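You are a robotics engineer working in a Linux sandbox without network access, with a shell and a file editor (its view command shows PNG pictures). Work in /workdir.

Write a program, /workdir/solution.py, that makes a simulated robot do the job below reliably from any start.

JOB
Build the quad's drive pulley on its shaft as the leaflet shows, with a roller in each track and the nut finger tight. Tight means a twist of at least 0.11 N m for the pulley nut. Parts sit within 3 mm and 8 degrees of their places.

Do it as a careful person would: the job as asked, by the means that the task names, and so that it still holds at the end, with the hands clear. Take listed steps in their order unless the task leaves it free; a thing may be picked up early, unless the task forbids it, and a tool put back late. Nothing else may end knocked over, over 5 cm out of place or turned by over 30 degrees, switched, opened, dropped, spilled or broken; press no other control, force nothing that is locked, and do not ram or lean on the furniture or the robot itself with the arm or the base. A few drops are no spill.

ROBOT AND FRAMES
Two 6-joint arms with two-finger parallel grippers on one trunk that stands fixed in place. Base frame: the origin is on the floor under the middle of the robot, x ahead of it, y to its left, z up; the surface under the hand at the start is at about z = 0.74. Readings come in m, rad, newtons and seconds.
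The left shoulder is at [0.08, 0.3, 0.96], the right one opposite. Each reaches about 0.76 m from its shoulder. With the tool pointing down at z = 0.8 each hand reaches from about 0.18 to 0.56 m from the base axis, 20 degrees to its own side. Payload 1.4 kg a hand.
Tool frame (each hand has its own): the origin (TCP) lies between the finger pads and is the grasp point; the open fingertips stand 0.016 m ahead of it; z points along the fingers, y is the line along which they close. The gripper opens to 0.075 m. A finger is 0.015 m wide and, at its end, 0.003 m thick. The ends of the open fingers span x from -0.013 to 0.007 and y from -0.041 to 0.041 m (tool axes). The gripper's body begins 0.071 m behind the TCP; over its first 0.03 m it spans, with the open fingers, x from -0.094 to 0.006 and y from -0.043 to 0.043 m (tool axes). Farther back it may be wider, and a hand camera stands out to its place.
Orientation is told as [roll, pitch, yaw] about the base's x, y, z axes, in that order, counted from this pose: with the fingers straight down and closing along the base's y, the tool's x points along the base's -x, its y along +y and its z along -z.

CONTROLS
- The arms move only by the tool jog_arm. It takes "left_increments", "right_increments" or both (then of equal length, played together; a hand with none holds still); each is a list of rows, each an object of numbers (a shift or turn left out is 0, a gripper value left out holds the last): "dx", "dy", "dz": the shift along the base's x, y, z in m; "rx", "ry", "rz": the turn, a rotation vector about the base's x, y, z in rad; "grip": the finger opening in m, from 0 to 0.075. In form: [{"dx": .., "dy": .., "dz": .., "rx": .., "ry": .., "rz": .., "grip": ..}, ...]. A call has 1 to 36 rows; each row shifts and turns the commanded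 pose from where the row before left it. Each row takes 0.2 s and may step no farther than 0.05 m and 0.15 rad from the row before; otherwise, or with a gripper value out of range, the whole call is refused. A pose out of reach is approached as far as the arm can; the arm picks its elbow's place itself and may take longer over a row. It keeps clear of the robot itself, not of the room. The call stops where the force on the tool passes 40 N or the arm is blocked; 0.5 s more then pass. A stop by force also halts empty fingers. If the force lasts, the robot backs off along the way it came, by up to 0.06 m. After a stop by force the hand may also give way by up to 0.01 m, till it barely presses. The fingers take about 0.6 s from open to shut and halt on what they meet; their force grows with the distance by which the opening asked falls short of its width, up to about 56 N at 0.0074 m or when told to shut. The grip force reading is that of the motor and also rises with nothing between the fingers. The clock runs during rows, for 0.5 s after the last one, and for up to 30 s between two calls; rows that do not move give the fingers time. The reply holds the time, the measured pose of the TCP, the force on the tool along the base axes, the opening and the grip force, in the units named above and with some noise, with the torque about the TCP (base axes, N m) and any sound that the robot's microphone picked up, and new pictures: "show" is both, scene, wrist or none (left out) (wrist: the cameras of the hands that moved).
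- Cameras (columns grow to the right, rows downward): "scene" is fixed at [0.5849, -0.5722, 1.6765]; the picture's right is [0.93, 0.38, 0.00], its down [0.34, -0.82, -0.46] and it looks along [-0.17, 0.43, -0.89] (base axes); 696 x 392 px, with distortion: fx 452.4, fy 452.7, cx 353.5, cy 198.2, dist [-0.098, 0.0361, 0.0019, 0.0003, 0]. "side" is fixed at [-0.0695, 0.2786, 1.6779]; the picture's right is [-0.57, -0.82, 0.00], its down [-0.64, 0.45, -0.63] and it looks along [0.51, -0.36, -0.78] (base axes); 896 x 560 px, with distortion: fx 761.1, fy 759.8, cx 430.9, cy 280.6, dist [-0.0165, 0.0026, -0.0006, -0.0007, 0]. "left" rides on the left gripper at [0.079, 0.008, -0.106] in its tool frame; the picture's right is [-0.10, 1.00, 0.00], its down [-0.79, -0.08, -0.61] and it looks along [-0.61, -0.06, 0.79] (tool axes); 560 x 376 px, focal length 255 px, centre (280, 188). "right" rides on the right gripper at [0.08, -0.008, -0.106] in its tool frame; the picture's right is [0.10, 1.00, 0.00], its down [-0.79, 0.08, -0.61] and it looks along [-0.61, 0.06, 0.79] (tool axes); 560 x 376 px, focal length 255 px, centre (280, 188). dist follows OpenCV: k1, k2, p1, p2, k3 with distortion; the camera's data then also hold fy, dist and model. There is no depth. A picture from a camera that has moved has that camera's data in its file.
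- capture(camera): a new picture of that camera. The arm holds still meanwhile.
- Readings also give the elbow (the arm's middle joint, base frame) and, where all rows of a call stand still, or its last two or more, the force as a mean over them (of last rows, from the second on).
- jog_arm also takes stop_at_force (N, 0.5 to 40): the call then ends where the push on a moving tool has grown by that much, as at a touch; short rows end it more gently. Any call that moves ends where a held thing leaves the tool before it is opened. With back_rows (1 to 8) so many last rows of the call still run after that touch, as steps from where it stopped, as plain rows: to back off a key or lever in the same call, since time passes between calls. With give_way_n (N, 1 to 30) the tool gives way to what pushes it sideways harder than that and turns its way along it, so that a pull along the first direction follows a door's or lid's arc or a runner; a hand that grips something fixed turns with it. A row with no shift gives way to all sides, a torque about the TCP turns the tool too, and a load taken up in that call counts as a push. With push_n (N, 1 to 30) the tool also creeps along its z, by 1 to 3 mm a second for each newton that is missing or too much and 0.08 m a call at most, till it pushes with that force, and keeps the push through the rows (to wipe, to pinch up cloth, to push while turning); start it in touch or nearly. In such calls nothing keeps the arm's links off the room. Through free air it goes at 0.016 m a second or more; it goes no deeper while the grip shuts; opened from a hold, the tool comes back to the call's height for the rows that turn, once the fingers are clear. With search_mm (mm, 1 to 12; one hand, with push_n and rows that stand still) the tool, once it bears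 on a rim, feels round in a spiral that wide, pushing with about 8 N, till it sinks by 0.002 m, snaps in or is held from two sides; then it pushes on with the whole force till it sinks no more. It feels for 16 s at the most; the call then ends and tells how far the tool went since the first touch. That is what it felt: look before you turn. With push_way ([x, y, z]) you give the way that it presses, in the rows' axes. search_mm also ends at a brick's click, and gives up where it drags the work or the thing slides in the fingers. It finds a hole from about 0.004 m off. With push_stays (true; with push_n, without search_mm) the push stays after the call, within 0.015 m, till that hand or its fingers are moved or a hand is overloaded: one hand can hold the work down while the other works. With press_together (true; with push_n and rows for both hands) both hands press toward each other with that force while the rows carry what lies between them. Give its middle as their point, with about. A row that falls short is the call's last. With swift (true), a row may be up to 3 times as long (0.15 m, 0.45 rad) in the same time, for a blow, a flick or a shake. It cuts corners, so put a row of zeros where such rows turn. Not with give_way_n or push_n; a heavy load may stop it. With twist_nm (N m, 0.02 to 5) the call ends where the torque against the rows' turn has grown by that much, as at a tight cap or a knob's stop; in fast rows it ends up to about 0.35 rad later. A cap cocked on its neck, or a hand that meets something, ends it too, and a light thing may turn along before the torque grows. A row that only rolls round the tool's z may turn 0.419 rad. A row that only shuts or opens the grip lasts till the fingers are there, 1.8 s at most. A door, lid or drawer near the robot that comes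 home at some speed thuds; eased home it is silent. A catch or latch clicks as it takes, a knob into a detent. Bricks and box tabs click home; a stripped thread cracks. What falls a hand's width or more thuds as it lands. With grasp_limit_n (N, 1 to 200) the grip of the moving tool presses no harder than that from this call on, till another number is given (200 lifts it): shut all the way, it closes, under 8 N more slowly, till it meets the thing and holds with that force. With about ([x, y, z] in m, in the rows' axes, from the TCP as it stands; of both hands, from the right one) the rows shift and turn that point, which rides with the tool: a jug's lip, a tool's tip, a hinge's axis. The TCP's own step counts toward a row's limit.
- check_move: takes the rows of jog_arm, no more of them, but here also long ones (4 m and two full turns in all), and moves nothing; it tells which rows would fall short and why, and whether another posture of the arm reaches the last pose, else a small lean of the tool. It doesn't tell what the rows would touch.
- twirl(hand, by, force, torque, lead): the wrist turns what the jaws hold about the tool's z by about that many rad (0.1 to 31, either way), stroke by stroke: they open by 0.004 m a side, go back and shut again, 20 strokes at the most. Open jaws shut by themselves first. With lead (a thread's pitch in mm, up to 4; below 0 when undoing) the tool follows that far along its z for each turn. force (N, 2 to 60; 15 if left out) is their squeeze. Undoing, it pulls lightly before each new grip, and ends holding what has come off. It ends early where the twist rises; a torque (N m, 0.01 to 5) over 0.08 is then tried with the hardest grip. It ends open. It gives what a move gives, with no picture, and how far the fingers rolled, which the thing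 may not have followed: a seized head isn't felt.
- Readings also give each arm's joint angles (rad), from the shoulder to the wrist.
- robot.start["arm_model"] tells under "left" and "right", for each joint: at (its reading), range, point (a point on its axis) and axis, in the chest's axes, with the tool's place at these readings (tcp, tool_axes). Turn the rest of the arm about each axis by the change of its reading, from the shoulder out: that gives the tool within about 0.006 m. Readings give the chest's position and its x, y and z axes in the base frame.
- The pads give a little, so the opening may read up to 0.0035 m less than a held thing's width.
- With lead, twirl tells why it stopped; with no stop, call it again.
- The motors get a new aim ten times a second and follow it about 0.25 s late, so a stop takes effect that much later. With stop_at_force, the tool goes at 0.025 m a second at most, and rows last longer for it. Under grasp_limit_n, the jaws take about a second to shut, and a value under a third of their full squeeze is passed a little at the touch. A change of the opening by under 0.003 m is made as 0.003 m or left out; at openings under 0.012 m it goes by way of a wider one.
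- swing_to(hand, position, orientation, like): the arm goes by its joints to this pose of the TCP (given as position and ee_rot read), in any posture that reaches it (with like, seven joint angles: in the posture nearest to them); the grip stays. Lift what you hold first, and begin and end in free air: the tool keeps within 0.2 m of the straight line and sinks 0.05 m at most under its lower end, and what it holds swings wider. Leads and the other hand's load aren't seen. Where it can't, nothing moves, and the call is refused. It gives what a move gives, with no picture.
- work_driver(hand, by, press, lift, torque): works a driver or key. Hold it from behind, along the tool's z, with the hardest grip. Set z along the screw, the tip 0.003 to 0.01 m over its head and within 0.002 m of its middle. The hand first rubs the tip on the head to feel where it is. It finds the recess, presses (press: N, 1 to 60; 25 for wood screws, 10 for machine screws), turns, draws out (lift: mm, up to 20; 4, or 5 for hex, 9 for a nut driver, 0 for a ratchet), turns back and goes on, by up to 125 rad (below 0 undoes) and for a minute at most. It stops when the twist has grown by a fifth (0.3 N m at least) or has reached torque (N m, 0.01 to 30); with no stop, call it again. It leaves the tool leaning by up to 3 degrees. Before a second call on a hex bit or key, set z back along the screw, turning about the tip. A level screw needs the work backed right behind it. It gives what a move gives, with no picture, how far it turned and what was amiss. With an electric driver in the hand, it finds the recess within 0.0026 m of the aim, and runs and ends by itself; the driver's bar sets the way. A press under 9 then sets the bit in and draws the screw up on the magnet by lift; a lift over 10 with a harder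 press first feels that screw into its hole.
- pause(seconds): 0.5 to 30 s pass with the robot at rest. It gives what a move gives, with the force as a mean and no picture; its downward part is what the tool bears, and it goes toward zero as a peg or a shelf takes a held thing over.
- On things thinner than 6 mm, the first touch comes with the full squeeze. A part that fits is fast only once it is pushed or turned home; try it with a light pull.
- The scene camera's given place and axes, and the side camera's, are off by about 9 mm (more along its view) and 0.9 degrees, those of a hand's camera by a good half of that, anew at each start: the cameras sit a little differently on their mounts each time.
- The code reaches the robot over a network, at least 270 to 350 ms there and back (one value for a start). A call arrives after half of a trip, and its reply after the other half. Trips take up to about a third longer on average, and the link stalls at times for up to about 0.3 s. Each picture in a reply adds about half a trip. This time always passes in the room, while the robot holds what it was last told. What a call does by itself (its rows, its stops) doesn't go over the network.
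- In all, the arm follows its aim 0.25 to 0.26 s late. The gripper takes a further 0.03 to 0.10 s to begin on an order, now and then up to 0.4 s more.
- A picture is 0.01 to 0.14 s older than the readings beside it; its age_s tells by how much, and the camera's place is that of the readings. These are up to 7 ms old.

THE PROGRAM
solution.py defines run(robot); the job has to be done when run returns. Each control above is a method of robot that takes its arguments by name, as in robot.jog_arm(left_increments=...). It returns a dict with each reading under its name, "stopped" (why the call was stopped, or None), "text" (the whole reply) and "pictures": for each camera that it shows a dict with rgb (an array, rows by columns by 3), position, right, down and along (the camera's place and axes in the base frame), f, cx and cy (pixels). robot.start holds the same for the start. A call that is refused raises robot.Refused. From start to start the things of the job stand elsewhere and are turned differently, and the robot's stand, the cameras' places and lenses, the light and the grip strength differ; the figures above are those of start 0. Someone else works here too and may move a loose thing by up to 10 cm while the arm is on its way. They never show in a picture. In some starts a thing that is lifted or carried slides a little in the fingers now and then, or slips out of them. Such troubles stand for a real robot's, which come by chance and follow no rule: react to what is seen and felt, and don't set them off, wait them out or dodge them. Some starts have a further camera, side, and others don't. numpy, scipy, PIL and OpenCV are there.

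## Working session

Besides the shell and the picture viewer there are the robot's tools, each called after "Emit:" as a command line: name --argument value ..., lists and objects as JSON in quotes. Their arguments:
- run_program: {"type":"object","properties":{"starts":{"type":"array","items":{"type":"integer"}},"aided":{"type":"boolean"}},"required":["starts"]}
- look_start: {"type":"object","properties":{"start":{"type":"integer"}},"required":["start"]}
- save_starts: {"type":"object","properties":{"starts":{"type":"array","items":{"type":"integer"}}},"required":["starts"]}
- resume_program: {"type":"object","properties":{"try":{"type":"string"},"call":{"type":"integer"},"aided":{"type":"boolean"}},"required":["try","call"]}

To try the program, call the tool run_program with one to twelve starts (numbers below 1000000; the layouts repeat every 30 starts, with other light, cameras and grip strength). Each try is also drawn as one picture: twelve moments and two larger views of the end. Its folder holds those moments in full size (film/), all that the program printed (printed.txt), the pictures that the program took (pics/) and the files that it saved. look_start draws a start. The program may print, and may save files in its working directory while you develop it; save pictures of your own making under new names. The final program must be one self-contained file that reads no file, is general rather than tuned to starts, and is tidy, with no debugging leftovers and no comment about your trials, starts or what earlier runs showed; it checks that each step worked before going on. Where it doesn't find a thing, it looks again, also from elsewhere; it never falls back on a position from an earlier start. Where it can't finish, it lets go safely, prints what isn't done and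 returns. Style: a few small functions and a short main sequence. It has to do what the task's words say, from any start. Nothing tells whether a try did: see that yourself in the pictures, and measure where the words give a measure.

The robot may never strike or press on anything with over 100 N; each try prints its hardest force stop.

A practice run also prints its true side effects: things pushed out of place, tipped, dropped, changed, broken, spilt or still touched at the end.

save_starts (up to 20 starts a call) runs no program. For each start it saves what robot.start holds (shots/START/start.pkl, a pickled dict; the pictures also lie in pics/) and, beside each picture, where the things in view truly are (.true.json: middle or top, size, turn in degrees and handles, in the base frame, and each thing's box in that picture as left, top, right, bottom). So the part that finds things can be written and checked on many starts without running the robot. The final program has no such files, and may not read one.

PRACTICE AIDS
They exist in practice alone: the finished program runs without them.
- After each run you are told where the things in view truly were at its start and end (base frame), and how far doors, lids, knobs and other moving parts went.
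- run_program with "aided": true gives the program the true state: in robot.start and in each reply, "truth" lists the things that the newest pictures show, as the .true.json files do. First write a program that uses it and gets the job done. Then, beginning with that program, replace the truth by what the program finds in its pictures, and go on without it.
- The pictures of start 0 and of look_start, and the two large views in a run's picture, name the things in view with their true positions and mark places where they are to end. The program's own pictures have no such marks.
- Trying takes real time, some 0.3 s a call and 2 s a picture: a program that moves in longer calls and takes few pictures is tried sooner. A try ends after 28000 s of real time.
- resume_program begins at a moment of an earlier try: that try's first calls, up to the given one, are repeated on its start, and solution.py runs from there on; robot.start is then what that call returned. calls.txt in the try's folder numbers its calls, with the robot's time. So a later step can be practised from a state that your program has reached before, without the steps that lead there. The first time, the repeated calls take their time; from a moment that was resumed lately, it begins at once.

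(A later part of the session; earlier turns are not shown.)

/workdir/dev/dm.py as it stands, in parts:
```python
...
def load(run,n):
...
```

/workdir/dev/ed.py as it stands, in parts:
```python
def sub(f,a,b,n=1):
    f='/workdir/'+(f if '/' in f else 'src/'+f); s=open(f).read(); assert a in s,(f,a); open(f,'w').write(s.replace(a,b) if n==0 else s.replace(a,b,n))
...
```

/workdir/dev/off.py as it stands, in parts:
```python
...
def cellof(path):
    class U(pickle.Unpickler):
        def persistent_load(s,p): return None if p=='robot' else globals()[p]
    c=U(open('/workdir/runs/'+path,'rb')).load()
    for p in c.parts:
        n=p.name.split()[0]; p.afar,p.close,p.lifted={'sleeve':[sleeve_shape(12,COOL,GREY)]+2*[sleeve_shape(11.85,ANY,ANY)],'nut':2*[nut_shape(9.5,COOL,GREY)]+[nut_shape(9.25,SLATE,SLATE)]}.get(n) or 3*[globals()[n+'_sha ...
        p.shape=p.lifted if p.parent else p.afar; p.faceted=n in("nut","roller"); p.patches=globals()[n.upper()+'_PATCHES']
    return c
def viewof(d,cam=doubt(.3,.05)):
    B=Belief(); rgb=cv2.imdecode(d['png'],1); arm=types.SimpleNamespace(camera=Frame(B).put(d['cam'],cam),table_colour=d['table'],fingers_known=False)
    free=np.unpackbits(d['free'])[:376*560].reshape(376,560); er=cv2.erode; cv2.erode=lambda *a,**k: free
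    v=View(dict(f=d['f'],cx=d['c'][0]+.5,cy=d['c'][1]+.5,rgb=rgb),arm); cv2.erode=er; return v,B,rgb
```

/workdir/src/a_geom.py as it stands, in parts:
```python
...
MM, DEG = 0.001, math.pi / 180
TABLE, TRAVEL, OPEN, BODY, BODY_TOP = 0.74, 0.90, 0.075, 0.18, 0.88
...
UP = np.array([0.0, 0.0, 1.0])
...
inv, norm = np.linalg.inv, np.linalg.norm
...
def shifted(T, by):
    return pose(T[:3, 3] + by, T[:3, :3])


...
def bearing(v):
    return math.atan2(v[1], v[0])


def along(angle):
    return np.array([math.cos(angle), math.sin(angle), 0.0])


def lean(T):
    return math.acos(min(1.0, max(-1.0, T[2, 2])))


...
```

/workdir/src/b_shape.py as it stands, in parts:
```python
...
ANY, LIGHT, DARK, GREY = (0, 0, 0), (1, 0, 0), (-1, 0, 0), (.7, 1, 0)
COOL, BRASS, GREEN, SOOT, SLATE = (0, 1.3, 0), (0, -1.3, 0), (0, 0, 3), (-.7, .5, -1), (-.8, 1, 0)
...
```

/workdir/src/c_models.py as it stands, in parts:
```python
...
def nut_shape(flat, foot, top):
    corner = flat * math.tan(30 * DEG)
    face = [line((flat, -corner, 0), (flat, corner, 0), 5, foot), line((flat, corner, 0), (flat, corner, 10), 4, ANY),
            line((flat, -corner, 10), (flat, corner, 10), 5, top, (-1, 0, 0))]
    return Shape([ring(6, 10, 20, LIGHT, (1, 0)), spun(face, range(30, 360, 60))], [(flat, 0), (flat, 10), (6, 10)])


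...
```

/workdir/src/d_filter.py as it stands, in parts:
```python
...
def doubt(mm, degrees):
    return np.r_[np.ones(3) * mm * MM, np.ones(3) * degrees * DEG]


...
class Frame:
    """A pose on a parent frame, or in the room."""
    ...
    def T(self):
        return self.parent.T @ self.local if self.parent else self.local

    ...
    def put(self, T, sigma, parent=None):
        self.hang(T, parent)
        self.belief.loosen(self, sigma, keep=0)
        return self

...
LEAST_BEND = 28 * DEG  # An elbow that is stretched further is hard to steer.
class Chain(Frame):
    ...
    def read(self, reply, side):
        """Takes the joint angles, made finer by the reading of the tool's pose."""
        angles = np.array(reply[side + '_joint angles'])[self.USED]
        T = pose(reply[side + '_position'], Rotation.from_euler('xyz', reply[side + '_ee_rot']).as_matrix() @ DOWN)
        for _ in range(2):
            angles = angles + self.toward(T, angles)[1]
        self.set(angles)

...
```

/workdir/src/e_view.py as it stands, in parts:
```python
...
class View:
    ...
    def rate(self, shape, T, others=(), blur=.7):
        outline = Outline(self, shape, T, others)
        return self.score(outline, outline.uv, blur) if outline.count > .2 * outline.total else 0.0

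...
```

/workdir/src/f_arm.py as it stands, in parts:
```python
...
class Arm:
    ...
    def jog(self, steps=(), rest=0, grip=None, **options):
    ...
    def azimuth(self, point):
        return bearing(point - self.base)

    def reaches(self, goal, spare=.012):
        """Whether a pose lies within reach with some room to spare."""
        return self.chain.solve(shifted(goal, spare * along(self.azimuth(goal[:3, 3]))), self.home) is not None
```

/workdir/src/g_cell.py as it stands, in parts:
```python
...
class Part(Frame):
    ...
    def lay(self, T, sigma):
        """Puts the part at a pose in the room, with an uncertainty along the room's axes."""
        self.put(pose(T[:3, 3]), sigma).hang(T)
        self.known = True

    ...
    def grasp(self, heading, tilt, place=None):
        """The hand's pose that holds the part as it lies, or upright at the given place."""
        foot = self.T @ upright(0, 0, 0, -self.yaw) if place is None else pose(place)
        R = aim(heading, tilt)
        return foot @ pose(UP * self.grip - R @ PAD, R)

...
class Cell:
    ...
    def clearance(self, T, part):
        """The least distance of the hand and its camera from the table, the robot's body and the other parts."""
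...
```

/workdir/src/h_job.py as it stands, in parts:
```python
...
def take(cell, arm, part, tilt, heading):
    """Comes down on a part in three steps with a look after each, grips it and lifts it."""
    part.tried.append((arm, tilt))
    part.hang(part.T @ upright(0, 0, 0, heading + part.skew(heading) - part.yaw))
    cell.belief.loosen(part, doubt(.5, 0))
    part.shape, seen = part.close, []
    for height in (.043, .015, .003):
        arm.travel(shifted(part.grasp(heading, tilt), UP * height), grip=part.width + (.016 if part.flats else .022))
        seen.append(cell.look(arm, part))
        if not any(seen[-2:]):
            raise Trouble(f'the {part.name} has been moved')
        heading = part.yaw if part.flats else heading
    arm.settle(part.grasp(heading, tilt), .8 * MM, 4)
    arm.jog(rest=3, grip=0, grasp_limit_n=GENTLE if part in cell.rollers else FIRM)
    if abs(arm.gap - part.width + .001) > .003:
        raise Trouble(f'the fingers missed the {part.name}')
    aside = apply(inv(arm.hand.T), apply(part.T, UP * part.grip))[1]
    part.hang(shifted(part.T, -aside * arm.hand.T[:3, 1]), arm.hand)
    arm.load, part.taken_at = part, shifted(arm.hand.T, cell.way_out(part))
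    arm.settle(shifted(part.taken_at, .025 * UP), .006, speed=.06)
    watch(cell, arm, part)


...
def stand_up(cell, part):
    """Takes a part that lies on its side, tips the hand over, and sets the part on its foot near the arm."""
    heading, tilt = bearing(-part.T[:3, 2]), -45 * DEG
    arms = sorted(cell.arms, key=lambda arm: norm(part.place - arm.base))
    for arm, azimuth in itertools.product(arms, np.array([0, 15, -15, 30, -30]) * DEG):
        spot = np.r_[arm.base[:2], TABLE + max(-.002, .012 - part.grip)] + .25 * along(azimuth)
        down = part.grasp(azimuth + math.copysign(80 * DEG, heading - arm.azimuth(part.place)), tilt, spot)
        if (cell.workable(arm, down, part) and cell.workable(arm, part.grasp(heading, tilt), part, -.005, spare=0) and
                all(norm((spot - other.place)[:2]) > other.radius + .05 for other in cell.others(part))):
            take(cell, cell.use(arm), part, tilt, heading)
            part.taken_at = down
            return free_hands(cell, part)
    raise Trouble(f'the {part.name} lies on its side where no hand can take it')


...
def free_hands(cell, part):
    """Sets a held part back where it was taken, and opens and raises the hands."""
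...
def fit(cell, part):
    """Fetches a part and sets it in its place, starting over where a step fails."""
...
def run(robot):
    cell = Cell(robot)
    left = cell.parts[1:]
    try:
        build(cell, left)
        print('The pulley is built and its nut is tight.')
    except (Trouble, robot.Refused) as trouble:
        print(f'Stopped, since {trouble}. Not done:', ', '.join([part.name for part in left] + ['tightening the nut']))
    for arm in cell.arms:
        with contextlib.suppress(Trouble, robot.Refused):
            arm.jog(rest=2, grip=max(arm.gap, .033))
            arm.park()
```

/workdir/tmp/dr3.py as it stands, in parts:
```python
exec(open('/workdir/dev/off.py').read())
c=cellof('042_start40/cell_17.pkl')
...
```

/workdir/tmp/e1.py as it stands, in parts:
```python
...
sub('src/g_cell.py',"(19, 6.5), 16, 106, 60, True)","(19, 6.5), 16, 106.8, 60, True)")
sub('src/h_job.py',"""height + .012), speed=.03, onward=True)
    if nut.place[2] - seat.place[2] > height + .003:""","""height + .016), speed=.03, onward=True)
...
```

```bash
cd /workdir; cat src/d_filter.py src/e_view.py; cat dev/debug.py dev/drop.py dev/sm
```

```text
# ---------------------------------------------------------------- the filter

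def adjoint(T):
    R = T[:3, :3]
    return np.block([[R, np.cross(T[:3, 3], R.T).T], [0 * R, R]])


def doubt(mm, degrees):
    return np.r_[np.ones(3) * mm * MM, np.ones(3) * degrees * DEG]


class Belief:
    """The joint uncertainty of all frames: six entries each, a shift and a turn in the frame's own axes."""

    def __init__(self):
        self.frames, self.P = [], np.zeros((0, 0))

    def add(self, frame):
        self.frames.append(frame)
        self.P = np.pad(self.P, (0, 6))
        return slice(len(self.P) - 6, len(self.P))

    def loosen(self, frame, sigma, keep=1.0, about=(0, 0, 0)):
        root = adjoint(pose(about)) * sigma
        self.P[frame.slots] *= keep
        self.P[:, frame.slots] *= keep
        self.P[frame.slots, frame.slots] += root @ root.T

    def refine(self, rounds):
        """An iterated update. Each round gives weighted rows and misses, taken at the estimate so far."""
        total = np.zeros(len(self.P))
        for rows, misses in rounds:
            information = rows.T @ rows
            after = np.linalg.solve(np.eye(len(total)) + self.P @ information, self.P)
            step = after @ (rows.T @ misses + information @ total) - total
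            total += step
            for frame in self.frames:
                frame.correct(step[frame.slots])
        self.P = (after + after.T) / 2


class Frame:
    """A pose on a parent frame, or in the room."""

    def __init__(self, belief, shape=None):
        self.belief, self.shape, self.slots = belief, shape, belief.add(self)
        self.parent, self.local = None, np.eye(4)

    @property
    def T(self):
        return self.parent.T @ self.local if self.parent else self.local

    @property
    def place(self):
        return self.T[:3, 3].copy()

    @property
    def yaw(self):
        return math.atan2(-self.T[0, 1], self.T[1, 1])

    def put(self, T, sigma, parent=None):
        self.hang(T, parent)
        self.belief.loosen(self, sigma, keep=0)
        return self

    def hang(self, T, parent=None):
        """Gives the frame another pose and parent, and keeps the uncertainty that it has."""
        change = np.eye(len(self.belief.P))
        change[self.slots] = adjoint(inv(T)) @ (self.twists() - (parent.twists() if parent else 0))
        self.belief.P = change @ self.belief.P @ change.T
        self.parent, self.local = parent, inv(parent.T) @ T if parent else T

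    def twists(self):
        """How the filter's entries move this frame."""
        J = self.parent.twists() if self.parent else np.zeros((6, len(self.belief.P)))
        J[:, self.slots] = adjoint(self.T)
        return J

    def correct(self, step):
        self.local = self.local @ pose(step[:3], rot(step[3:]))


SLOP = doubt(.9, .15)
LEAST_BEND = 28 * DEG  # An elbow that is stretched further is hard to steer.


class Chain(Frame):
    """An arm's six joints. Its entries in the filter are the errors of their readings."""
    USED = [0, 1, 3, 4, 5, 6]

    def __init__(self, belief, start, side):
        super().__init__(belief)
        model, chest = start['arm_model'][side], pose(start['chest position'], np.transpose(start['chest axes']))
        self.zero, self.limits, points, axes = (np.array(model[k])[self.USED] for k in ('at', 'range', 'point', 'axis'))
        self.points, self.axes = apply(chest, points), axes @ chest[:3, :3].T / norm(axes, axis=1)[:, None]
        self.tool = chest @ pose(model['tcp'], Rotation.from_matrix(np.transpose(model['tool_axes'])).as_matrix())
        self.limits += .04, -.04
        self.limits[2, 0] = LEAST_BEND
        self.errors = np.zeros(6)
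        self.set(self.zero)
        belief.loosen(self, np.full(6, 3.5 * DEG))
        tip_shift = (adjoint(inv(self.T)) @ self.twists())[:3]
        belief.refine([(tip_shift / (4 * MM), np.zeros(3))])

    def forward(self, angles):
        """The tool's pose, and a point on each joint's axis with its direction."""
        T, points, axes = np.eye(4), [], []
        for point, axis, angle in zip(self.points, self.axes, angles - self.zero):
            points.append(apply(T, point))
            axes.append(T[:3, :3] @ axis)
            T = turned(T, points[-1], axes[-1] * angle)
        return T @ self.tool, np.array(points), np.array(axes)

    def toward(self, goal, angles, blocked=np.zeros(6)):
        """How far the tool is from a goal, and a step of the joints toward it. Blocked gives the signs ruled out."""
        T, points, axes = self.forward(angles)
        miss = step_between(T, goal) * [1, 1, 1, .2, .2, .2]
        J = np.c_[np.cross(axes, T[:3, 3] - points), .2 * axes].T
        for _ in range(2):
            step = np.linalg.solve(J.T @ J + 2e-5 * np.eye(6), J.T @ miss)
            J = J * (step * blocked <= 0)
        return norm(miss), step * min(1, .4 / (abs(step).max() + 1e-9))

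    def solve(self, goal, angles, slack=1e-4):
        """Joint readings for a true pose of the tool, or None where it is out of reach by more than the slack."""
        low, high = self.limits.T
        for _ in range(30):
            angles = np.clip(angles, low, high)
            miss, step = self.toward(goal, angles + self.errors, 1 * (angles == high) - (angles == low))
            if norm(step) < 5e-5:
                break
            angles = angles + step
        return angles if miss < slack else None

    def read(self, reply, side):
        """Takes the joint angles, made finer by the reading of the tool's pose."""
        angles = np.array(reply[side + '_joint angles'])[self.USED]
        T = pose(reply[side + '_position'], Rotation.from_euler('xyz', reply[side + '_ee_rot']).as_matrix() @ DOWN)
        for _ in range(2):
            angles = angles + self.toward(T, angles)[1]
        self.set(angles)

    def set(self, angles):
        self.angles = angles
        self.local, points, axes = self.forward(angles + self.errors)
        self.screws = np.c_[np.cross(points, axes), axes].T

    def twists(self):
        J = np.zeros((6, len(self.belief.P)))
        J[:, self.slots] = self.screws
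        return J

    def correct(self, step):
        self.errors = self.errors + step
        self.set(self.angles)


# ---------------------------------------------------------------- pictures

def sample(image, uv):
    flat = uv.reshape(-1, uv.shape[-2], 2).astype(np.float32)
    return cv2.remap(image, flat[..., 0], flat[..., 1], cv2.INTER_LINEAR).reshape(uv.shape[:-1] + image.shape[2:])


class Outline:
    """The edge samples of a shape that a view shows, with their places and normals in the picture."""

    def __init__(self, view, shape, T, others=(), masked=True, most=1000):
        eye = view.camera.place
        axes = T @ shape.laid
        edges = shape.edges(apply(inv(axes), eye))
        points = apply(axes, edges[:, :3])
        seen = ~shape.hides(T, points, eye)
        self.total = seen.sum()
        if masked:
            seen &= sample(view.free, view.project(points)) > 0
        for other in others if seen.any() else ():
            seen &= ~other.shape.hides(other.T, points, eye)
        keep = np.flatnonzero(seen)
        if len(keep) > most:
            keep = keep[np.linspace(0, len(keep) - 1, most).astype(int)]
        self.count, self.points, self.looks = len(keep), points[keep], edges[keep, 9:]
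        self.uv, self.shifts = view.project(self.points), view.shifts(self.points)
        tangent, inward = (np.einsum('nij,nj->ni', self.shifts[..., :3], edges[keep, k:k + 3] @ axes[:3, :3].T) for k in (3, 6))
        normals = tangent[:, ::-1] * (-1, 1) / (norm(tangent, axis=1)[:, None] + 1e-9)
        self.normals = normals * np.where((normals * inward).sum(1) < 0, -1, 1)[:, None]


class View:
    """A hand camera's picture, as lightness, coolness and greenness beside those of the table."""

    def __init__(self, picture, arm):
        self.camera, self.focal = arm.camera, picture['f']
        self.centre = np.array([picture['cx'], picture['cy']]) - .5
        colours = cv2.GaussianBlur(picture['rgb'].astype(np.float32), (0, 0), .6)
        if arm.table_colour is None:
            uv = self.project(GRID[(abs(GRID[:, :2] - (.44, 0)) < (.16, .4)).all(1)] + UP * TABLE)
            arm.table_colour = np.median(sample(colours, uv[(abs(uv - self.centre * (1, .4)) < self.centre * (1, .4)).all(1)][::3]), 0)
        mix = np.float32([[1 / 3, -1, -.5], [1 / 3, 0, 1], [1 / 3, 1, -.5]])
        self.features = colours / arm.table_colour @ mix
        self.tints = np.log((cv2.GaussianBlur(colours, (0, 0), .6) + 4) / (arm.table_colour + 4)) @ mix
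        free = np.ones(colours.shape[:2], np.uint8)
        for corners in gripper_outlines(arm.gap) if arm.fingers_known else ():
            cv2.fillPoly(free, [np.rint(self.project(apply(arm.hand.T, corners))).astype(np.int32)], 0)
        self.free = cv2.erode(free, np.ones((7, 7)), borderValue=0)
        slopes = np.stack([cv2.Sobel(self.features, -1, 1, 0), cv2.Sobel(self.features, -1, 0, 1)]) / 8
        steep = np.sqrt((slopes ** 2).sum((0, 3))) + 1e-6
        sharp = np.clip(2 * (steep / cv2.GaussianBlur(steep, (0, 0), 3) - 1), 0, 1)
        slopes *= (self.free * sharp / np.hypot(steep, .04))[..., None]
        self.slopes = {blur: [cv2.GaussianBlur(s, (0, 0), blur) for s in slopes] for blur in (2.5, 1.5, .7)}

    def project(self, points):
        local = apply(inv(self.camera.T), points)
        return self.focal * local[..., :2] / np.maximum(local[..., 2:], .01) + self.centre

    def shifts(self, points):
        """How points move in the picture under a twist about the room's origin."""
        local, R = apply(inv(self.camera.T), points), self.camera.T[:3, :3]
        depth = np.maximum(local[:, 2, None, None], .01)
        slide = self.focal / depth * (R.T[:2] - local[:, :2, None] / depth * R.T[2])
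        return np.concatenate([slide, np.cross(points[:, None], slide)], axis=2)

    def score(self, outline, uv, blur):
        """How well the picture's edges bear out an outline that is laid at these pixels."""
        looks = outline.looks / (norm(outline.looks, axis=1)[:, None] + 1e-9)
        across = sum(sample(self.slopes[blur][k], uv) * outline.normals[:, k:k + 1].astype(np.float32) for k in (0, 1))
        agree, unsigned = np.einsum('...nc,nc->...', across, looks), ~outline.looks.any(1)
        return (agree + (norm(across[..., unsigned, :], axis=-1) - .05).sum(-1)) / outline.count

    def edge_misses(self, outline, width):
        """The distance to the nearest fitting edge across each sample, and a weight for it."""
        steps = np.arange(-width - 1, width + 1.01, .5)
        profile = sample(self.features, outline.uv[:, None] + steps[:, None] * outline.normals[:, None])
        slope, steps = profile[:, 2:] - profile[:, :-2], steps[2:-2]
        strength = np.where(outline.looks.any(1)[:, None], (slope * outline.looks[:, None]).sum(2), norm(slope, axis=2))
        before, here, after = strength[:, :-2], strength[:, 1:-1], strength[:, 2:]
        peaks = (here >= before) & (here >= after) & (here > .025)
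        merit = peaks * np.sqrt(np.clip(here, 0, .3)) * np.exp(-1.5 * (steps / width) ** 2)
        best = np.arange(outline.count), merit.argmax(1)
        a, b, c = before[best], here[best], after[best]
        misses = steps[best[1]] + np.clip(.25 * (a - c) / np.minimum(a - 2 * b + c, -1e-6), -.25, .25)
        return misses, np.clip(b / .08, 0, 1) * peaks[best] / (1 + (4 * misses / width) ** 2)

    def relative(self, body):
        return body.twists() - self.camera.twists()

    def snap(self, body, others):
        """Tries poses of a body within its uncertainty and takes the best as a rough measurement."""
        outline = Outline(self, body.shape, body.T, others, masked=False, most=110)
        if outline.count < 10 or sample(self.free, outline.uv).mean() < .3:
            return False
        J, belief = self.relative(body), body.belief
        values, vectors = np.linalg.eigh(J @ belief.P @ J.T)
        root = vectors * np.sqrt(np.maximum(values, 0))
        _, reach, turn = np.linalg.svd((outline.shifts @ root).reshape(-1, 6) / math.sqrt(outline.count), False)
        modes, best = outline.shifts @ root @ turn.T, np.zeros((1, 6))
        random = np.random.default_rng(0)
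        for blur, spread in ((2.5, 99), (2.5, 4), (1.5, 2), (1.5, 1), (.7, .5)):
            count = int(np.clip(200 * reach[0], 400, 6000)) if spread == 99 else 600
            tries = random.normal(size=(count, 6)) * np.minimum(1.3, spread / (reach + 1e-9))
            tries = np.vstack([best, tries + best[random.integers(len(best), size=count)]])
            scores = self.score(outline, outline.uv + np.einsum('nij,kj->kni', modes, tries), blur)
            order = np.argsort(.002 * (tries ** 2).sum(1) - scores)
            best = tries[order[:6]]
        uv = outline.uv + modes @ best[0]
        if scores[order[0]] < SEEN * max(.4, sample(self.free, uv).mean()):
            return False
        weight = 1.5 / math.sqrt(outline.count)
        belief.refine([(weight * (outline.shifts @ J).reshape(2 * outline.count, -1), weight * (uv - outline.uv).ravel())])
        return True

    def measure(self, body, others, width):
        """Weighted rows and misses of a body's edges, allowing for an outline that is a little fat or thin."""
        outline = Outline(self, body.shape, body.T, others)
        if not outline.count:
            return np.zeros((0, len(body.belief.P) + 1))
        misses, weights = self.edge_misses(outline, width)
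        across = np.einsum('ni,nij->nj', outline.normals, outline.shifts)
        weights = np.sqrt(weights)[:, None] / EDGE_NOISE
        table, fat = weights * np.c_[across @ self.relative(body), misses], weights * EDGE_BIAS
        total = 1 + (fat ** 2).sum()
        return table - fat @ (fat.T @ table) / (total + math.sqrt(total))

    def fit(self, bodies, others=()):
        """Refines the filter on those of the bodies that the picture shows, and returns them."""
        blockers = {body: [other for other in others if other is not body] for body in bodies}
        plainest = sorted(bodies, key=lambda body: -Outline(self, body.shape, body.T, blockers[body]).count)
        seen = [body for body in plainest if self.snap(body, blockers[body])]
        if seen:
            tables = (np.vstack([self.measure(body, blockers[body], width) for body in seen]) for width in (4, 3, 3, 2, 2, 2))
            seen[0].belief.refine((table[:, :-1], table[:, -1]) for table in tables)
        return seen

    def rate(self, shape, T, others=(), blur=.7):
        outline = Outline(self, shape, T, others)
        return self.score(outline, outline.uv, blur) if outline.count > .2 * outline.total else 0.0

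    def best_posture(self, shape, poses, others):
        """The pose that fits best when each may slide by some pixels, and its score. Level ones are favoured."""
        slides = np.array(list(itertools.product(np.arange(-9, 9.1, .75), repeat=2)))[:, None]
        outlines = (Outline(self, shape, T, others) for T in poses)
        scores = [self.score(outline, outline.uv + slides, .7).max() if outline.count > 10 else 0 for outline in outlines]
        return poses[np.argmax([score * max(T[2, 2], .89) for score, T in zip(scores, poses)])], max(scores)

    def likeness(self, paint):
        mean, spread = np.float32(paint)
        return np.where(self.free, np.exp(-.5 * (((self.tints - mean) / spread) ** 2).sum(2)), np.float32(UNSEEN))

    def scan(self, patches, places):
        """How well the colours round each of the places fit a part's patches."""
        score = np.ones(len(places))
        shown = np.flatnonzero((abs(self.project(places) - self.centre) < self.centre).all(1))
        for paint, points in patches if len(shown) else ():
            uv = np.clip(self.project(places[shown, None] + points), 0, 2 * self.centre)
            likeness = self.likeness(paint)
            score[shown] *= np.concatenate([sample(likeness, uv[k:k + 30000]) for k in range(0, len(uv), 30000)]).mean(1)
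        return np.isin(np.arange(len(places)), shown) * score ** (1 / len(patches))


# ======== development only
import sys, traceback, pickle, io
np.set_printoptions(suppress=True,linewidth=200,precision=1,floatmode='fixed')
LOG=open('log.txt','w',buffering=1); DBG=dict(n=0,cell=None,truth=[],calls=0)
def log(*a): print(*a,file=LOG)
def V(v): return '['+' '.join(f'{x:.1f}' for x in v)+']'
def who():
    f=sys._getframe(2); out=[]
    while f and f.f_code.co_name not in('run','_run'):
        if f.f_code.co_name not in('jog','move','_move','_jog','view','look','_fit','retry','_view','fit','fetch','_fitp','_read','insist','attempt'): out.append(f.f_code.co_name)
        f=f.f_back
    return '/'.join(out[:2][::-1])
_rd=Arm.read
def _read(self,r): _rd(self,r); DBG['calls']+=DBG['cell'] is not None
Arm.read=_read
_j=Arm.jog
def _jog(self,steps=(),*a,**k):
    r=_j(self,steps,*a,**k); c=DBG['cell']; step=np.sum(steps,0) if len(steps) else np.zeros(6); DBG['reply']=r
    if r.get('pictures'): DBG['rgb']=r['pictures'][self.side]['rgb']; DBG['truth']=r.get('truth') or []
    if c and r.get('pictures'):
        K=DBG.setdefault('K',[(t['name'],np.array(t['centre'])) for t in self.robot.start.get('truth') or []])
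        for t in DBG['truth']:
            p=np.array(t['centre']); old=[q for n,q in K if n==t['name']]
            if p[2]<.772 and not any(q.parent in[a.hand for a in c.arms] for q in c.parts) and not any(norm(p-q)<.004 for q in old):
                K.append((t['name'],p))
                if old and (len(old)>=6 or 'roller' not in t['name']): log('MOVED',t['name'],V(p*1000),'tilt',t['tilt'],'from',V(min(old,key=lambda q:norm(p-q))*1000))
    if 'show' in k and not step.any(): return r
    lag=step_between(self.aimed,self.chain.forward(self.chain.angles)[0])/doubt(1,1); held=[p for p in c.parts if p.parent is self.hand] if c else []
    extra=''.join(f' {p.name[:4]}{V((p.place-c.shaft.place)*1000)} {lean(p.T)/DEG:.1f}' for p in held)
    snd=[l for l in r['text'].split('\n') if any(w in l.lower() for w in('sound','thud','click','crack','heard','felt','search'))]
    log(f"{DBG['calls']} {r['time']:.0f}s {self.side[0]} {who()} d{V(step[:3]*1000)}{f'rz{step[5]/DEG:.0f}' if abs(step[5])>.05 else ''} lag{V(lag)} Fz{self.force[2]:.0f} Tz{r[self.side+'_ft_torque'][2]:.2f} g{self.gap*1000:.1f}/{r[self.side+'_gripper_force']:.0f}{extra}",r['stopped'] or '',*snd)
    return r
Arm.jog=_jog
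_f=View.fit
def _fit(self,bodies,others=(),**k):
    seen=_f(self,bodies,others,**k); DBG['n']+=1; rgb=DBG['rgb']; sc=2; c=DBG['cell']
    im=cv2.resize(np.ascontiguousarray(rgb[:290,:,::-1]),None,fx=sc,fy=sc,interpolation=cv2.INTER_CUBIC); out=[]
    for b in bodies:
        oth=[x for x in others if x is not b]; o=Outline(self,b.shape,b.T,oth); name=getattr(b,'name','fingers')
        for p in o.uv: cv2.circle(im,tuple((((p+.5)*sc-.5)*16).astype(int)),13,(0,0,255) if b in seen else(255,0,255),-1,cv2.LINE_AA,4)
        if b in c.stack and b not in seen and b is not bodies[-1]: continue
        s=f"{name[:3]}{'' if b in seen else '(NO)'} {self.rate(b.shape,b.T,oth):.2f}"
        if name!='fingers' and (b is bodies[-1] or b is c.sliding and c.ramp not in c.stack or b is c.shaft):
            if b is not c.shaft and (b not in c.stack or b is bodies[-1]): s+=f' {V((b.place-(c.shaft.place if b.parent else 0))*1000)} l{lean(b.T)/DEG:.1f}'
            if b.period: s+=f' y{b.yaw/DEG:.1f}'
            mid=apply(b.T,UP*b.height/2); t=[t for t in DBG['truth'] if name in t['name']]
            if b is c.shaft: s+=V(b.place[:2]*1000)
            elif t: t=min(t,key=lambda t:norm(mid-t['centre'])); s+=f" err{V((mid-t['centre'])*1000)} t{t['tilt']}"+(f" y{t['yaw']}" if b.period else '')
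        out.append(s)
    if 'take' in who() or 'watch' in who() or 'behold' in who() or 'inspect' in who(): pickle.dump(dict(who=who(),png=cv2.imencode('.png',rgb)[1],cam=self.camera.T,f=self.focal,c=self.centre,free=np.packbits(self.free),table=[a.table_colour for a in c.arms if a.camera is self.camera][0],name=bodies[-1].name,T=bodies[-1].T,all=[(b.name,b.T) for b in others],truth=DBG['truth']),open(f"d{DBG['n']:03d}.pkl",'wb'))
    cv2.putText(im,f"{DBG['n']} {who()}",(sc*150,sc*12),0,.6,(0,255,255),2); cv2.imwrite(f"v{DBG['n']:03d}.jpg",im,[1,88])
    log(f"  v{DBG['n']} c{DBG['calls']} {who()}:",' | '.join(out)); return seen
View.fit=_fit
_ci=Cell.__init__
def _init(self,robot): _ci(self,robot); DBG['cell']=self
Cell.__init__=_init
_pl=Cell.plan
def _plan(self,part,*a,**k):
    r=_pl(self,part,*a,**k); log('PLAN',part.name,V(part.place*1000),*([r[0].side,V(np.array([r[1],r[2],wrap(r[3].yaw-part.skew(r[2]))])/DEG)] if r else ['none'])); return r
Cell.plan=_plan
_ti=Trouble.__init__
def _tinit(self,*a): Exception.__init__(self,*a); log('TROUBLE',*a,who())
Trouble.__init__=_tinit
class _P(pickle.Pickler):
    def persistent_id(s,o):
        if o is DBG['cell'].arms[0].robot: return 'robot'
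        if isinstance(o,type) and globals().get(o.__name__) is o: return o.__name__
def save(tag):
    with open(f"cell_{DBG['calls']}.pkl",'wb') as f: _P(f).dump(DBG['cell'])
    log('SAVED',tag,DBG['calls'])
def restore(robot,path):
    class U(pickle.Unpickler):
        def persistent_load(s,p): return robot if p=='robot' else globals()[p]
    DBG['cell']=U(open('/workdir/runs/'+path,'rb')).load(); DBG['calls']=int(path.split('_')[-1][:-4]); c=DBG['cell']
    for p in c.parts:
        n=p.name.split()[0]; p.afar,p.close,p.lifted={'sleeve':[sleeve_shape(12,COOL,GREY)]+2*[sleeve_shape(11.85,ANY,ANY)],'nut':2*[nut_shape(9.5,COOL,GREY)]+[nut_shape(9.25,SLATE,SLATE)]}.get(n) or 3*[globals()[n+'_shape']()]
        p.shape=p.lifted if p.parent else p.afar; p.faceted=n in("nut","roller"); p.patches=globals()[n.upper()+'_PATCHES']
    for a in c.arms: a.fingers.shape=None
    return c
_ft=fit
def _fitp(cell,part,*a): save(part.name); return _ft(cell,part,*a)
fit=_fitp
_r=run
def run(robot):
    try: _r(robot); save('end')
    except Exception: log(traceback.format_exc()); print(traceback.format_exc().split('\n')[-2])

def run(robot):
    try:
        cell=Cell(robot); rng=np.random.default_rng(int(abs(robot.start['left_position'][0])*1e5)+1)
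        cell.survey([cell.finned, cell.sleeve, cell.sliding, cell.rollers[0], cell.ramp, cell.washer, cell.nut])
        cell.seats=lambda part:[Seat(cell.shaft, upright(0, 0, .09, a * DEG), .03) for a in range(0,360,15)]
        for part in (cell.sleeve,cell.washer,cell.nut):
            log('SAVED',part.name); drops=0
            for attempt in range(5):
                try:
                    arm,seat=fetch(cell,part)
                    if drops: 
                        t=[t for t in DBG['truth'] if part.name in t['name']]; log('DROP recovered',part.name,attempt,t and t[0]['tilt']); free_hands(cell,part); break
                    drops+=1
                    arm.move(shifted(arm.hand.T,UP*rng.uniform(0,.04)+(-.045*along(arm.azimuth(part.place)) if part is not cell.sleeve else 0)))
                    if part is cell.nut and rng.random()<.6: arm.move(turned(arm.hand.T,part.place,np.cross(UP,along(arm.hand.yaw))*1.0))
                    arm.jog(rest=6,grip=arm.gap+.004); raise Slipped('test drop')
                except Trouble as e: free_hands(cell,part)
            else: log('DROP lost',part.name)
    except Exception: log(traceback.format_exc()); print(traceback.format_exc().split('\n')[-2])
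#!/usr/bin/env python
# summary of runs: attempts per part, troubles, moved things
import sys,glob,re
for d in sorted(glob.glob('/workdir/runs/'+sys.argv[1]),key=lambda d:(d.split('/')[-1][:3],int(re.findall(r'start(\d+)',d)[0]))):
    L=open(d+'/log.txt').read().split('\n'); out=[]; ev=[]
    for l in L:
        if l.startswith('SAVED') : out.append([l.split()[1][:3],1,0,0])
        elif re.match(r'\d+ \d+s . \S*insert d',l): out[-1][1]+=1
        elif 'wriggle d' in l: out[-1][2]+=1
        if re.match(r'\d+ .*(limit at|thud|crack|blocked)',l): ev.append(l[:40]+'..'+l[l.find('stopped') if 'stopped' in l else -80:][:90])
        if l.startswith(('TROUBLE','MOVED')) or 'Error' in l: ev.append(f'[{out[-1][0] if out else ""}] '+l[:110])
    print(d.split('_')[-1],' '.join(f"{n}{a if a>1 else ''}{'w%d'%w if w else ''}" for n,a,w,_ in out),*['\n     '+e for e in ev[:7]])
```

```bash
cd /workdir; cat dev/off.py; grep -n -E "TROUBLE|DROP|SAVED|PLAN|MOVED|inspect" runs/044_start31/log.txt | cut -c1-220 | head -40; echo; grep -n -E "TROUBLE|DROP|SAVED|PLAN|MOVED|inspect|take" runs/044_start38/log.txt | grep -E "TROUBLE|DROP|SAVED|PLAN|MOVED| v[0-9]" | cut -c1-220 | tail -32
```

```text
"""offline: load source + a saved cell"""
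import sys,glob,pickle,types,time
exec(''.join(open(f).read() for f in sorted(glob.glob('/workdir/src/*.py'))))
sys.path.insert(0,'/workdir/dev'); import sheet
np.set_printoptions(suppress=True,precision=1,linewidth=200)
def cellof(path):
    class U(pickle.Unpickler):
        def persistent_load(s,p): return None if p=='robot' else globals()[p]
    c=U(open('/workdir/runs/'+path,'rb')).load()
    for p in c.parts:
        n=p.name.split()[0]; p.afar,p.close,p.lifted={'sleeve':[sleeve_shape(12,COOL,GREY)]+2*[sleeve_shape(11.85,ANY,ANY)],'nut':2*[nut_shape(9.5,COOL,GREY)]+[nut_shape(9.25,SLATE,SLATE)]}.get(n) or 3*[globals()[n+'_shape']()]
        p.shape=p.lifted if p.parent else p.afar; p.faceted=n in("nut","roller"); p.patches=globals()[n.upper()+'_PATCHES']
    return c
def viewof(d,cam=doubt(.3,.05)):
    B=Belief(); rgb=cv2.imdecode(d['png'],1); arm=types.SimpleNamespace(camera=Frame(B).put(d['cam'],cam),table_colour=d['table'],fingers_known=False)
    free=np.unpackbits(d['free'])[:376*560].reshape(376,560); er=cv2.erode; cv2.erode=lambda *a,**k: free
    v=View(dict(f=d['f'],cx=d['c'][0]+.5,cy=d['c'][1]+.5,rgb=rgb),arm); cv2.erode=er; return v,B,rgb
20:SAVED sleeve
21:19 41s l inspect/travel d[-84.3 -154.9 -62.7]rz-35 lag[1.2 4.1 -0.3 0.1 -0.7 1.2] Fz-1 Tz0.10 g75.0/0 
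22:20 42s l inspect/travel d[-2.0 -3.7 -17.2] lag[0.5 -0.2 2.1 -0.0 0.1 -0.1] Fz2 Tz0.03 g75.0/0 
23:  v10 c21 inspect: sha 0.41[499.6 0.6] | sle 0.32 [386.8 63.2 739.9] l0.1 err[-0.2 1.2 -0.1] t0
24:PLAN sleeve [386.8 63.2 739.9] left [30.0 -35.9 -29.8]
41:TROUBLE test drop 
44:40 69s l inspect/travel d[-0.0 0.0 49.6] lag[0.5 -1.1 -3.2 0.0 0.0 -0.1] Fz-2 Tz-0.01 g38.9/0 
45:41 70s l inspect/travel d[-20.2 22.9 3.6] lag[-1.5 -0.9 5.3 -0.2 -0.4 -0.1] Fz-1 Tz0.00 g38.9/0 
46:42 71s l inspect/travel d[1.4 1.1 -23.3] lag[0.3 -1.5 1.4 -0.1 -0.1 0.2] Fz2 Tz-0.06 g38.9/0 
47:MOVED pulley sleeve [346.0 81.0 752.0] tilt 90 from [387.0 62.0 760.0]
48:  v15 c43 inspect: sha 0.42[500.7 -0.6] | sle(NO) -0.01 [341.9 61.1 752.0] l90.0 err[8.0 -4.0 0.0] t90
49:44 74s l inspect/travel d[-0.0 0.0 16.3] lag[-0.1 0.7 -5.8 0.4 0.5 -0.0] Fz-2 Tz0.02 g38.9/0 
50:45 75s l inspect/travel d[-43.0 -0.9 6.4]rz-5 lag[1.8 -0.2 3.7 -0.1 -0.2 0.3] Fz0 Tz0.01 g38.9/0 
51:46 76s l inspect/travel d[-2.0 0.2 -9.6] lag[-1.4 1.0 1.5 -0.1 0.0 -0.1] Fz-0 Tz-0.02 g38.9/0 
52:  v16 c47 inspect: sha 0.41[500.0 -0.5] | sle 0.30 [365.0 73.8 751.9] l90.7 err[0.3 -0.1 -0.3] t90
53:TROUBLE the sleeve lies on its side where no hand can take it stand_up
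56:50 82s l inspect/travel d[22.8 9.0 -40.4]rz3 lag[-0.3 0.2 5.5 -0.4 -0.7 -0.4] Fz2 Tz0.06 g50.8/0 
57:  v17 c51 inspect: sha 0.42[499.9 -0.5] | sle 0.25 [365.2 74.1 752.0] l90.3 err[0.4 -0.1 -0.2] t90
58:TROUBLE the sleeve lies on its side where no hand can take it stand_up
61:54 88s l inspect/travel d[1.6 0.8 -29.4] lag[0.7 -1.7 4.2 -0.6 -0.6 0.1] Fz0 Tz0.09 g62.8/0 
62:  v18 c55 inspect: sha 0.42[500.0 -0.4] | sle 0.28 [364.9 73.6 752.0] l90.4 err[0.2 -0.2 -0.2] t90
63:TROUBLE the sleeve lies on its side where no hand can take it stand_up
66:58 94s l inspect/travel d[-0.5 0.7 -30.5] lag[-0.6 -1.6 7.6 -0.3 -0.5 -0.1] Fz1 Tz0.02 g74.8/0 
67:  v19 c59 inspect: sha 0.41[499.8 -0.4] | sle 0.26 [365.1 74.4 751.9] l90.1 err[0.3 0.3 -0.1] t90
68:TROUBLE the sleeve lies on its side where no hand can take it stand_up
71:DROP lost sleeve
72:SAVED washer
74:63 104s r inspect/travel d[188.6 34.7 -107.1] lag[-0.8 1.6 3.1 0.5 -0.1 0.0] Fz-1 Tz0.05 g75.0/0 
75:64 105s r inspect/travel d[0.6 -1.5 -35.3] lag[2.9 0.7 2.1 -0.2 -0.5 0.0] Fz2 Tz0.05 g75.0/0 
76:  v20 c65 inspect: was 0.62 [470.4 -294.8 758.3] l0.0 err[2.4 2.2 2.3] t0
77:PLAN washer [470.4 -294.8 758.3] right [30.0 0.7 30.1]
95:TROUBLE test drop 
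98:85 133s r inspect/travel d[0.2 0.0 44.3] lag[-1.5 0.4 -0.2 -0.1 0.1 0.1] Fz-2 Tz0.02 g42.4/0 
99:86 134s r inspect/travel d[-9.1 4.5 1.5] lag[-0.7 -1.4 3.5 -0.1 -0.6 0.1] Fz-0 Tz0.04 g42.4/0 
100:87 135s r inspect/travel d[0.5 1.4 -35.9] lag[2.5 -0.0 2.9 0.1 -0.2 0.1] Fz0 Tz0.02 g42.4/0 
101:MOVED pulley washer [424.0 -298.0 742.0] tilt 0 from [468.0 -297.0 758.0]
102:  v25 c88 inspect: sha 0.38[501.3 1.6] | was 0.56 [428.1 -297.1 741.9] l0.0 err[4.1 0.9 1.9] t0
103:PLAN washer [428.1 -297.1 741.9] right [25.0 0.4 30.4]
120:DROP recovered washer 1 0
127:SAVED nut

123:MOVED pulley washer [412.0 -299.0 742.0] tilt 0 from [468.0 -297.0 758.0]
124:  v32 c110 inspect: sha 0.38[496.8 -6.9] | was 0.55 [403.0 -305.9 742.7] l0.0 err[-9.0 -6.9 2.7] t0
125:PLAN washer [403.0 -305.9 742.7] right [25.0 -1.0 28.9]
129:  v33 c114 take: was 0.55 [402.8 -306.1 742.2] l0.0 err[-9.2 -7.1 2.2] t0
131:  v34 c116 take: was 0.51 [402.3 -305.6 742.0] l0.1 err[-9.7 -6.6 2.0] t0
133:  v35 c118 take: was 0.42 [401.9 -305.6 741.9] l0.2 err[-10.1 -6.6 1.9] t0
141:  v36 c126 take/watch: was 0.40 [-95.3 -298.8 26.8] l0.3 err[-10.9 -7.9 3.8] t0
142:DROP recovered washer 1 0
147:SAVED nut
151:  v37 c134 inspect: nut 0.36 [456.0 -362.3 758.1] l0.0 y1.3 err[-11.0 -10.3 2.1] t0 y-84.0
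152:PLAN nut [456.0 -362.3 758.1] right [30.0 1.3 28.8]
156:  v38 c138 take: nut 0.32 [455.8 -362.0 757.9] l0.1 y2.0 err[-11.2 -10.0 1.9] t0 y-84.0
158:  v39 c140 take: nut 0.23 [455.9 -362.2 757.1] l0.1 y2.4 err[-11.1 -10.2 1.1] t0 y-84.0
160:  v40 c142 take: nut 0.23 [456.0 -361.9 756.9] l0.1 y2.6 err[-11.0 -9.9 0.9] t0 y-84.0
167:  v41 c149 take/watch: nut 0.48 [-44.1 -354.4 37.4] l0.6 y2.4 err[-11.7 -10.6 1.4] t1 y-87.0
171:TROUBLE test drop 
177:MOVED pulley nut [402.0 -357.0 750.0] tilt 90 from [467.0 -352.0 761.0]
178:  v42 c158 inspect: nut 0.16 [392.0 -369.8 747.7] l91.1 y-68.4 err[-9.2 -7.9 -2.4] t90 y-74.0
182:  v43 c162 inspect: nut 0.24 [395.9 -364.9 748.5] l82.1 y43.1 err[-10.9 -9.1 -0.8] t90 y-74.0
186:  v44 c166 stand_up/take: sha 0.34[496.2 -7.3] | nut(NO) -0.02 [395.7 -364.3 748.5] l82.2 y42.9 err[-11.1 -8.6 -0.9] t90 y-74.0
187:TROUBLE the nut has been moved stand_up/take
193:  v45 c172 inspect: nut 0.26 [395.8 -362.0 748.9] l81.5 y42.9 err[-11.0 -6.2 -0.4] t90 y-74.0
197:MOVED pulley washer [371.0 -212.0 742.0] tilt 0 from [412.0 -299.0 742.0]
198:  v46 c176 stand_up/take: sha 0.33[496.0 -7.3] | nut(NO) -0.02 [395.5 -361.6 748.7] l81.5 y42.8 err[-11.3 -5.7 -0.5] t90 y-74.0
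199:TROUBLE the nut has been moved stand_up/take
205:  v47 c182 inspect: nut 0.26 [394.6 -362.5 749.4] l81.7 y41.5 err[-12.2 -6.5 0.1] t90 y-74.0
209:  v48 c186 stand_up/take: sha 0.35[495.9 -7.3] | nut(NO) 0.02 [394.6 -362.3 749.4] l81.7 y41.4 err[-12.2 -6.3 0.1] t90 y-74.0
210:TROUBLE the nut has been moved stand_up/take
216:  v49 c192 inspect: nut 0.26 [394.5 -362.2 749.9] l81.4 y42.1 err[-12.4 -6.2 0.6] t90 y-74.0
220:  v50 c196 stand_up/take: sha 0.34[495.8 -7.3] | nut(NO) -0.00 [394.5 -362.1 749.9] l81.5 y42.0 err[-12.4 -6.1 0.6] t90 y-74.0
221:TROUBLE the nut has been moved stand_up/take
224:DROP lost nut
```

```bash
cd /workdir; python - <<'E'
import cv2,numpy as np
a=[cv2.imread('runs/044_start31/v019.jpg'),cv2.imread('runs/044_start38/v045.jpg'),cv2.imread('runs/044_start38/v046.jpg')]
cv2.imwrite('tmp/a.png',cv2.resize(np.vstack(a),None,fx=.7,fy=.7,interpolation=cv2.INTER_AREA))
E
python - <<'E'
import pickle,numpy as np
np.set_printoptions(suppress=True,precision=3)
d=pickle.load(open('/workdir/runs/044_start31/d019.pkl','rb')); print(d['T']); print([(n,T[:3,3]) for n,T in d['all']])
E
```

```text
[[ 0.172  0.294 -0.94   0.365]
 [ 0.48   0.808  0.34   0.074]
 [ 0.86  -0.51  -0.002  0.752]
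 [ 0.     0.     0.     1.   ]]
[('shaft', array([ 0.5 , -0.  ,  0.74])), ('finned sheave', array([0.486, 0.389, 0.74 ])), ('sleeve', array([0.365, 0.074, 0.752])), ('sliding sheave', array([0.606, 0.017, 0.74 ])), ('roller', array([ 0.441, -0.178,  0.748])), ('ramp plate', array([ 0.588, -0.343,  0.74 ])), ('washer', array([ 0.474, -0.301,  0.756])), ('nut', array([ 0.465, -0.355,  0.756]))]
```

View /workdir/tmp/a.png

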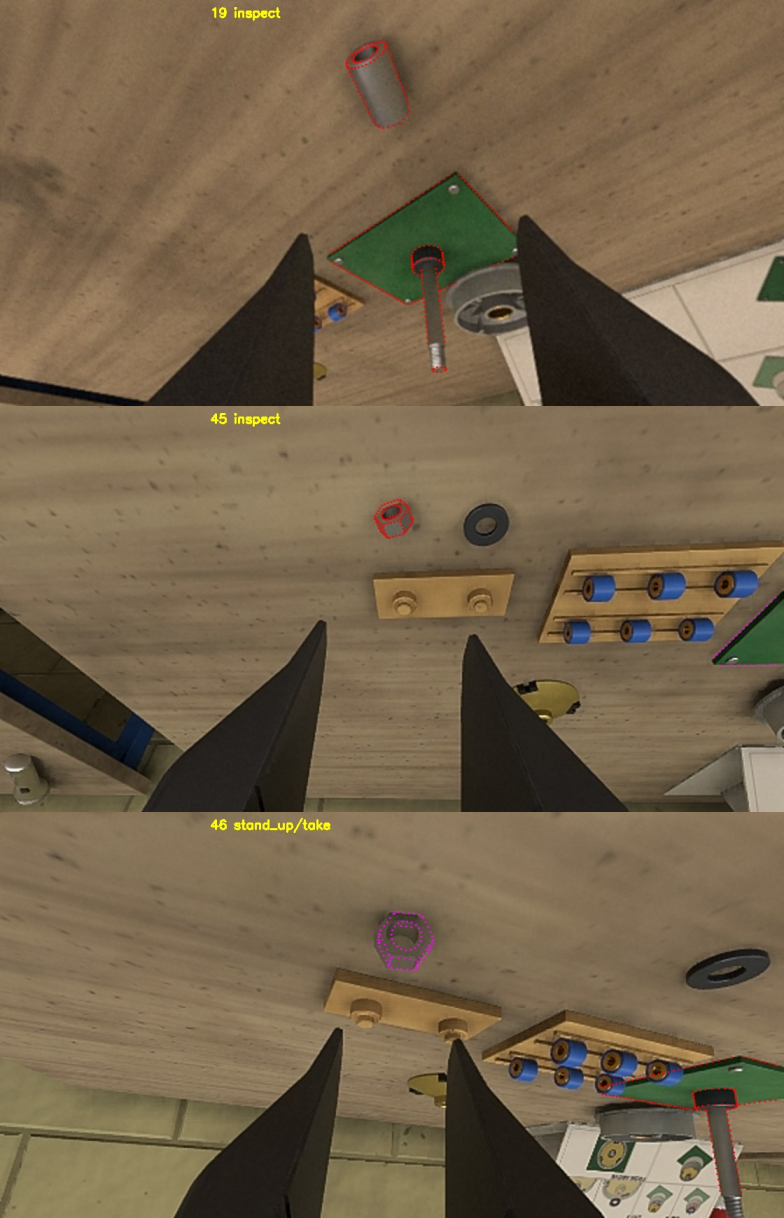

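```bash
cd /workdir; cat > tmp/su.py <<'E'
exec(open('/workdir/dev/off.py').read())
import glob
c=cellof(sorted(glob.glob('/workdir/runs/042_start49/cell_*.pkl'))[0].split('runs/')[1])
for a in c.arms: a.chain.limits[2,0]=LEAST_BEND
d=pickle.load(open('/workdir/runs/044_start31/d019.pkl','rb'))
for p in c.parts: p.known=False
for n,T in d['all']:
    p=[p for p in c.parts if p.name==n][0]; p.lay(T,doubt(1,1))
part=c.sleeve; heading=bearing(-part.T[:3,2])
for arm in c.arms:
  for tilt in (-45,-52,-60,-65):
    tilt*=DEG; g=part.grasp(heading,tilt)
    out=[]
    for az in np.array([0,15,-15,30,-30])*DEG:
        spot = np.r_[arm.base[:2], TABLE + max(-.002, .012 - part.grip)] + .25 * along(az)
        down = part.grasp(az + math.copysign(80 * DEG, heading - arm.azimuth(part.place)), tilt, spot)
        out.append((round(c.clearance(down,part)*1000),int(arm.reaches(down))))
    print(arm.side,round(tilt/DEG),round(c.clearance(g,part)*1000),arm.reaches(g,0),arm.reaches(shifted(g,.045*UP),0),out)
for n in (44,46,48,50):
    d=pickle.load(open(f'/workdir/runs/044_start38/d{n:03d}.pkl','rb'))
    for nm,sh in (('close',nut_shape(9.5,COOL,GREY)),('lifted',nut_shape(9.25,SLATE,SLATE))):
        v,B,rgb=viewof(d); f=Frame(B,sh).put(d['T'],doubt(2,2)); s=v.fit([f]); print(n,nm,bool(s),round(v.rate(sh,f.T),2),(f.place-d['T'][:3,3])*1000,round(lean(f.T)/DEG))
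E
python tmp/su.py
```

```text
right -45 -8 True True [(27, 1), (27, 1), (27, 1), (27, 1), (-16, 1)]
right -52 -3 True True [(12, 1), (12, 1), (12, 1), (12, 1), (-20, 1)]
right -60 5 True True [(-6, 1), (-6, 1), (-6, 1), (-6, 1), (-24, 1)]
right -65 11 True True [(-17, 1), (-17, 1), (-17, 1), (-17, 1), (-26, 1)]
left -45 -8 True True [(27, 1), (27, 1), (27, 1), (-16, 1), (27, 1)]
left -52 -3 True True [(12, 1), (12, 1), (12, 1), (-20, 1), (12, 1)]
left -60 5 True True [(-6, 1), (-6, 1), (-6, 1), (-24, 1), (-6, 1)]
left -65 11 True True [(-17, 1), (-17, 1), (-17, 1), (-26, 1), (-17, 1)]
44 close False -0.02 [0. 0. 0.] 82
44 lifted True 0.2 [-1.9  0.5  3. ] 82
46 close False -0.02 [0. 0. 0.] 82
46 lifted True 0.19 [-2.1 -2.2  2.3] 82
48 close False 0.02 [0. 0. 0.] 82
48 lifted True 0.21 [-1.3 -1.2  2. ] 82
50 close False -0.0 [0. 0. 0.] 81
50 lifted True 0.19 [-1.6 -1.4  1.4] 81
```

```bash
cd /workdir; cat dev/ed.py; PYTHONPATH=dev python - <<'E'
import re
p='src/h_job.py'; s=open(p).read()
a="""    heading, tilt = bearing(-part.T[:3, 2]), -45 * DEG
    arms = sorted(cell.arms, key=lambda arm: norm(part.place - arm.base))
    for arm, azimuth in itertools.product(arms, np.array([0, 15, -15, 30, -30]) * DEG):
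"""
b="""    heading = bearing(-part.T[:3, 2])
    arms = sorted(cell.arms, key=lambda arm: norm(part.place - arm.base))
    for arm, tilt, azimuth in itertools.product(arms, (-45 * DEG, -53 * DEG), np.array([0, 15, -15, 30, -30]) * DEG):
"""
assert a in s; s=s.replace(a,b)
a="    part.shape, seen = part.close, []\n"; b="    part.shape, seen = part.lifted if part.toppled else part.close, []\n"
assert a in s; s=s.replace(a,b)
open(p,'w').write(s)
E
dev/mk
```

```text
def sub(f,a,b,n=1):
    f='/workdir/'+(f if '/' in f else 'src/'+f); s=open(f).read(); assert a in s,(f,a); open(f,'w').write(s.replace(a,b) if n==0 else s.replace(a,b,n))
def between(f,a,b,new):
    f='/workdir/'+(f if '/' in f else 'src/'+f); s=open(f).read(); i=s.index(a); j=s.index(b,i) if b else len(s); open(f,'w').write(s[:i]+new+s[j:])
1381 solution.py
```

```bash
cd /workdir; PYTHONPATH=dev python - <<'E'
from ed import *
sub('h_job.py',"""        with contextlib.suppress(Trouble, robot.Refused):
            arm.jog(rest=2, grip=max(arm.gap, .033))
""","""        with contextlib.suppress(Trouble, robot.Refused):
            if arm.load:
                free_hands(cell, arm.load)
            arm.jog(rest=2, grip=max(arm.gap, .033))
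""")
E
dev/mk
```

```text
1383 solution.py
```

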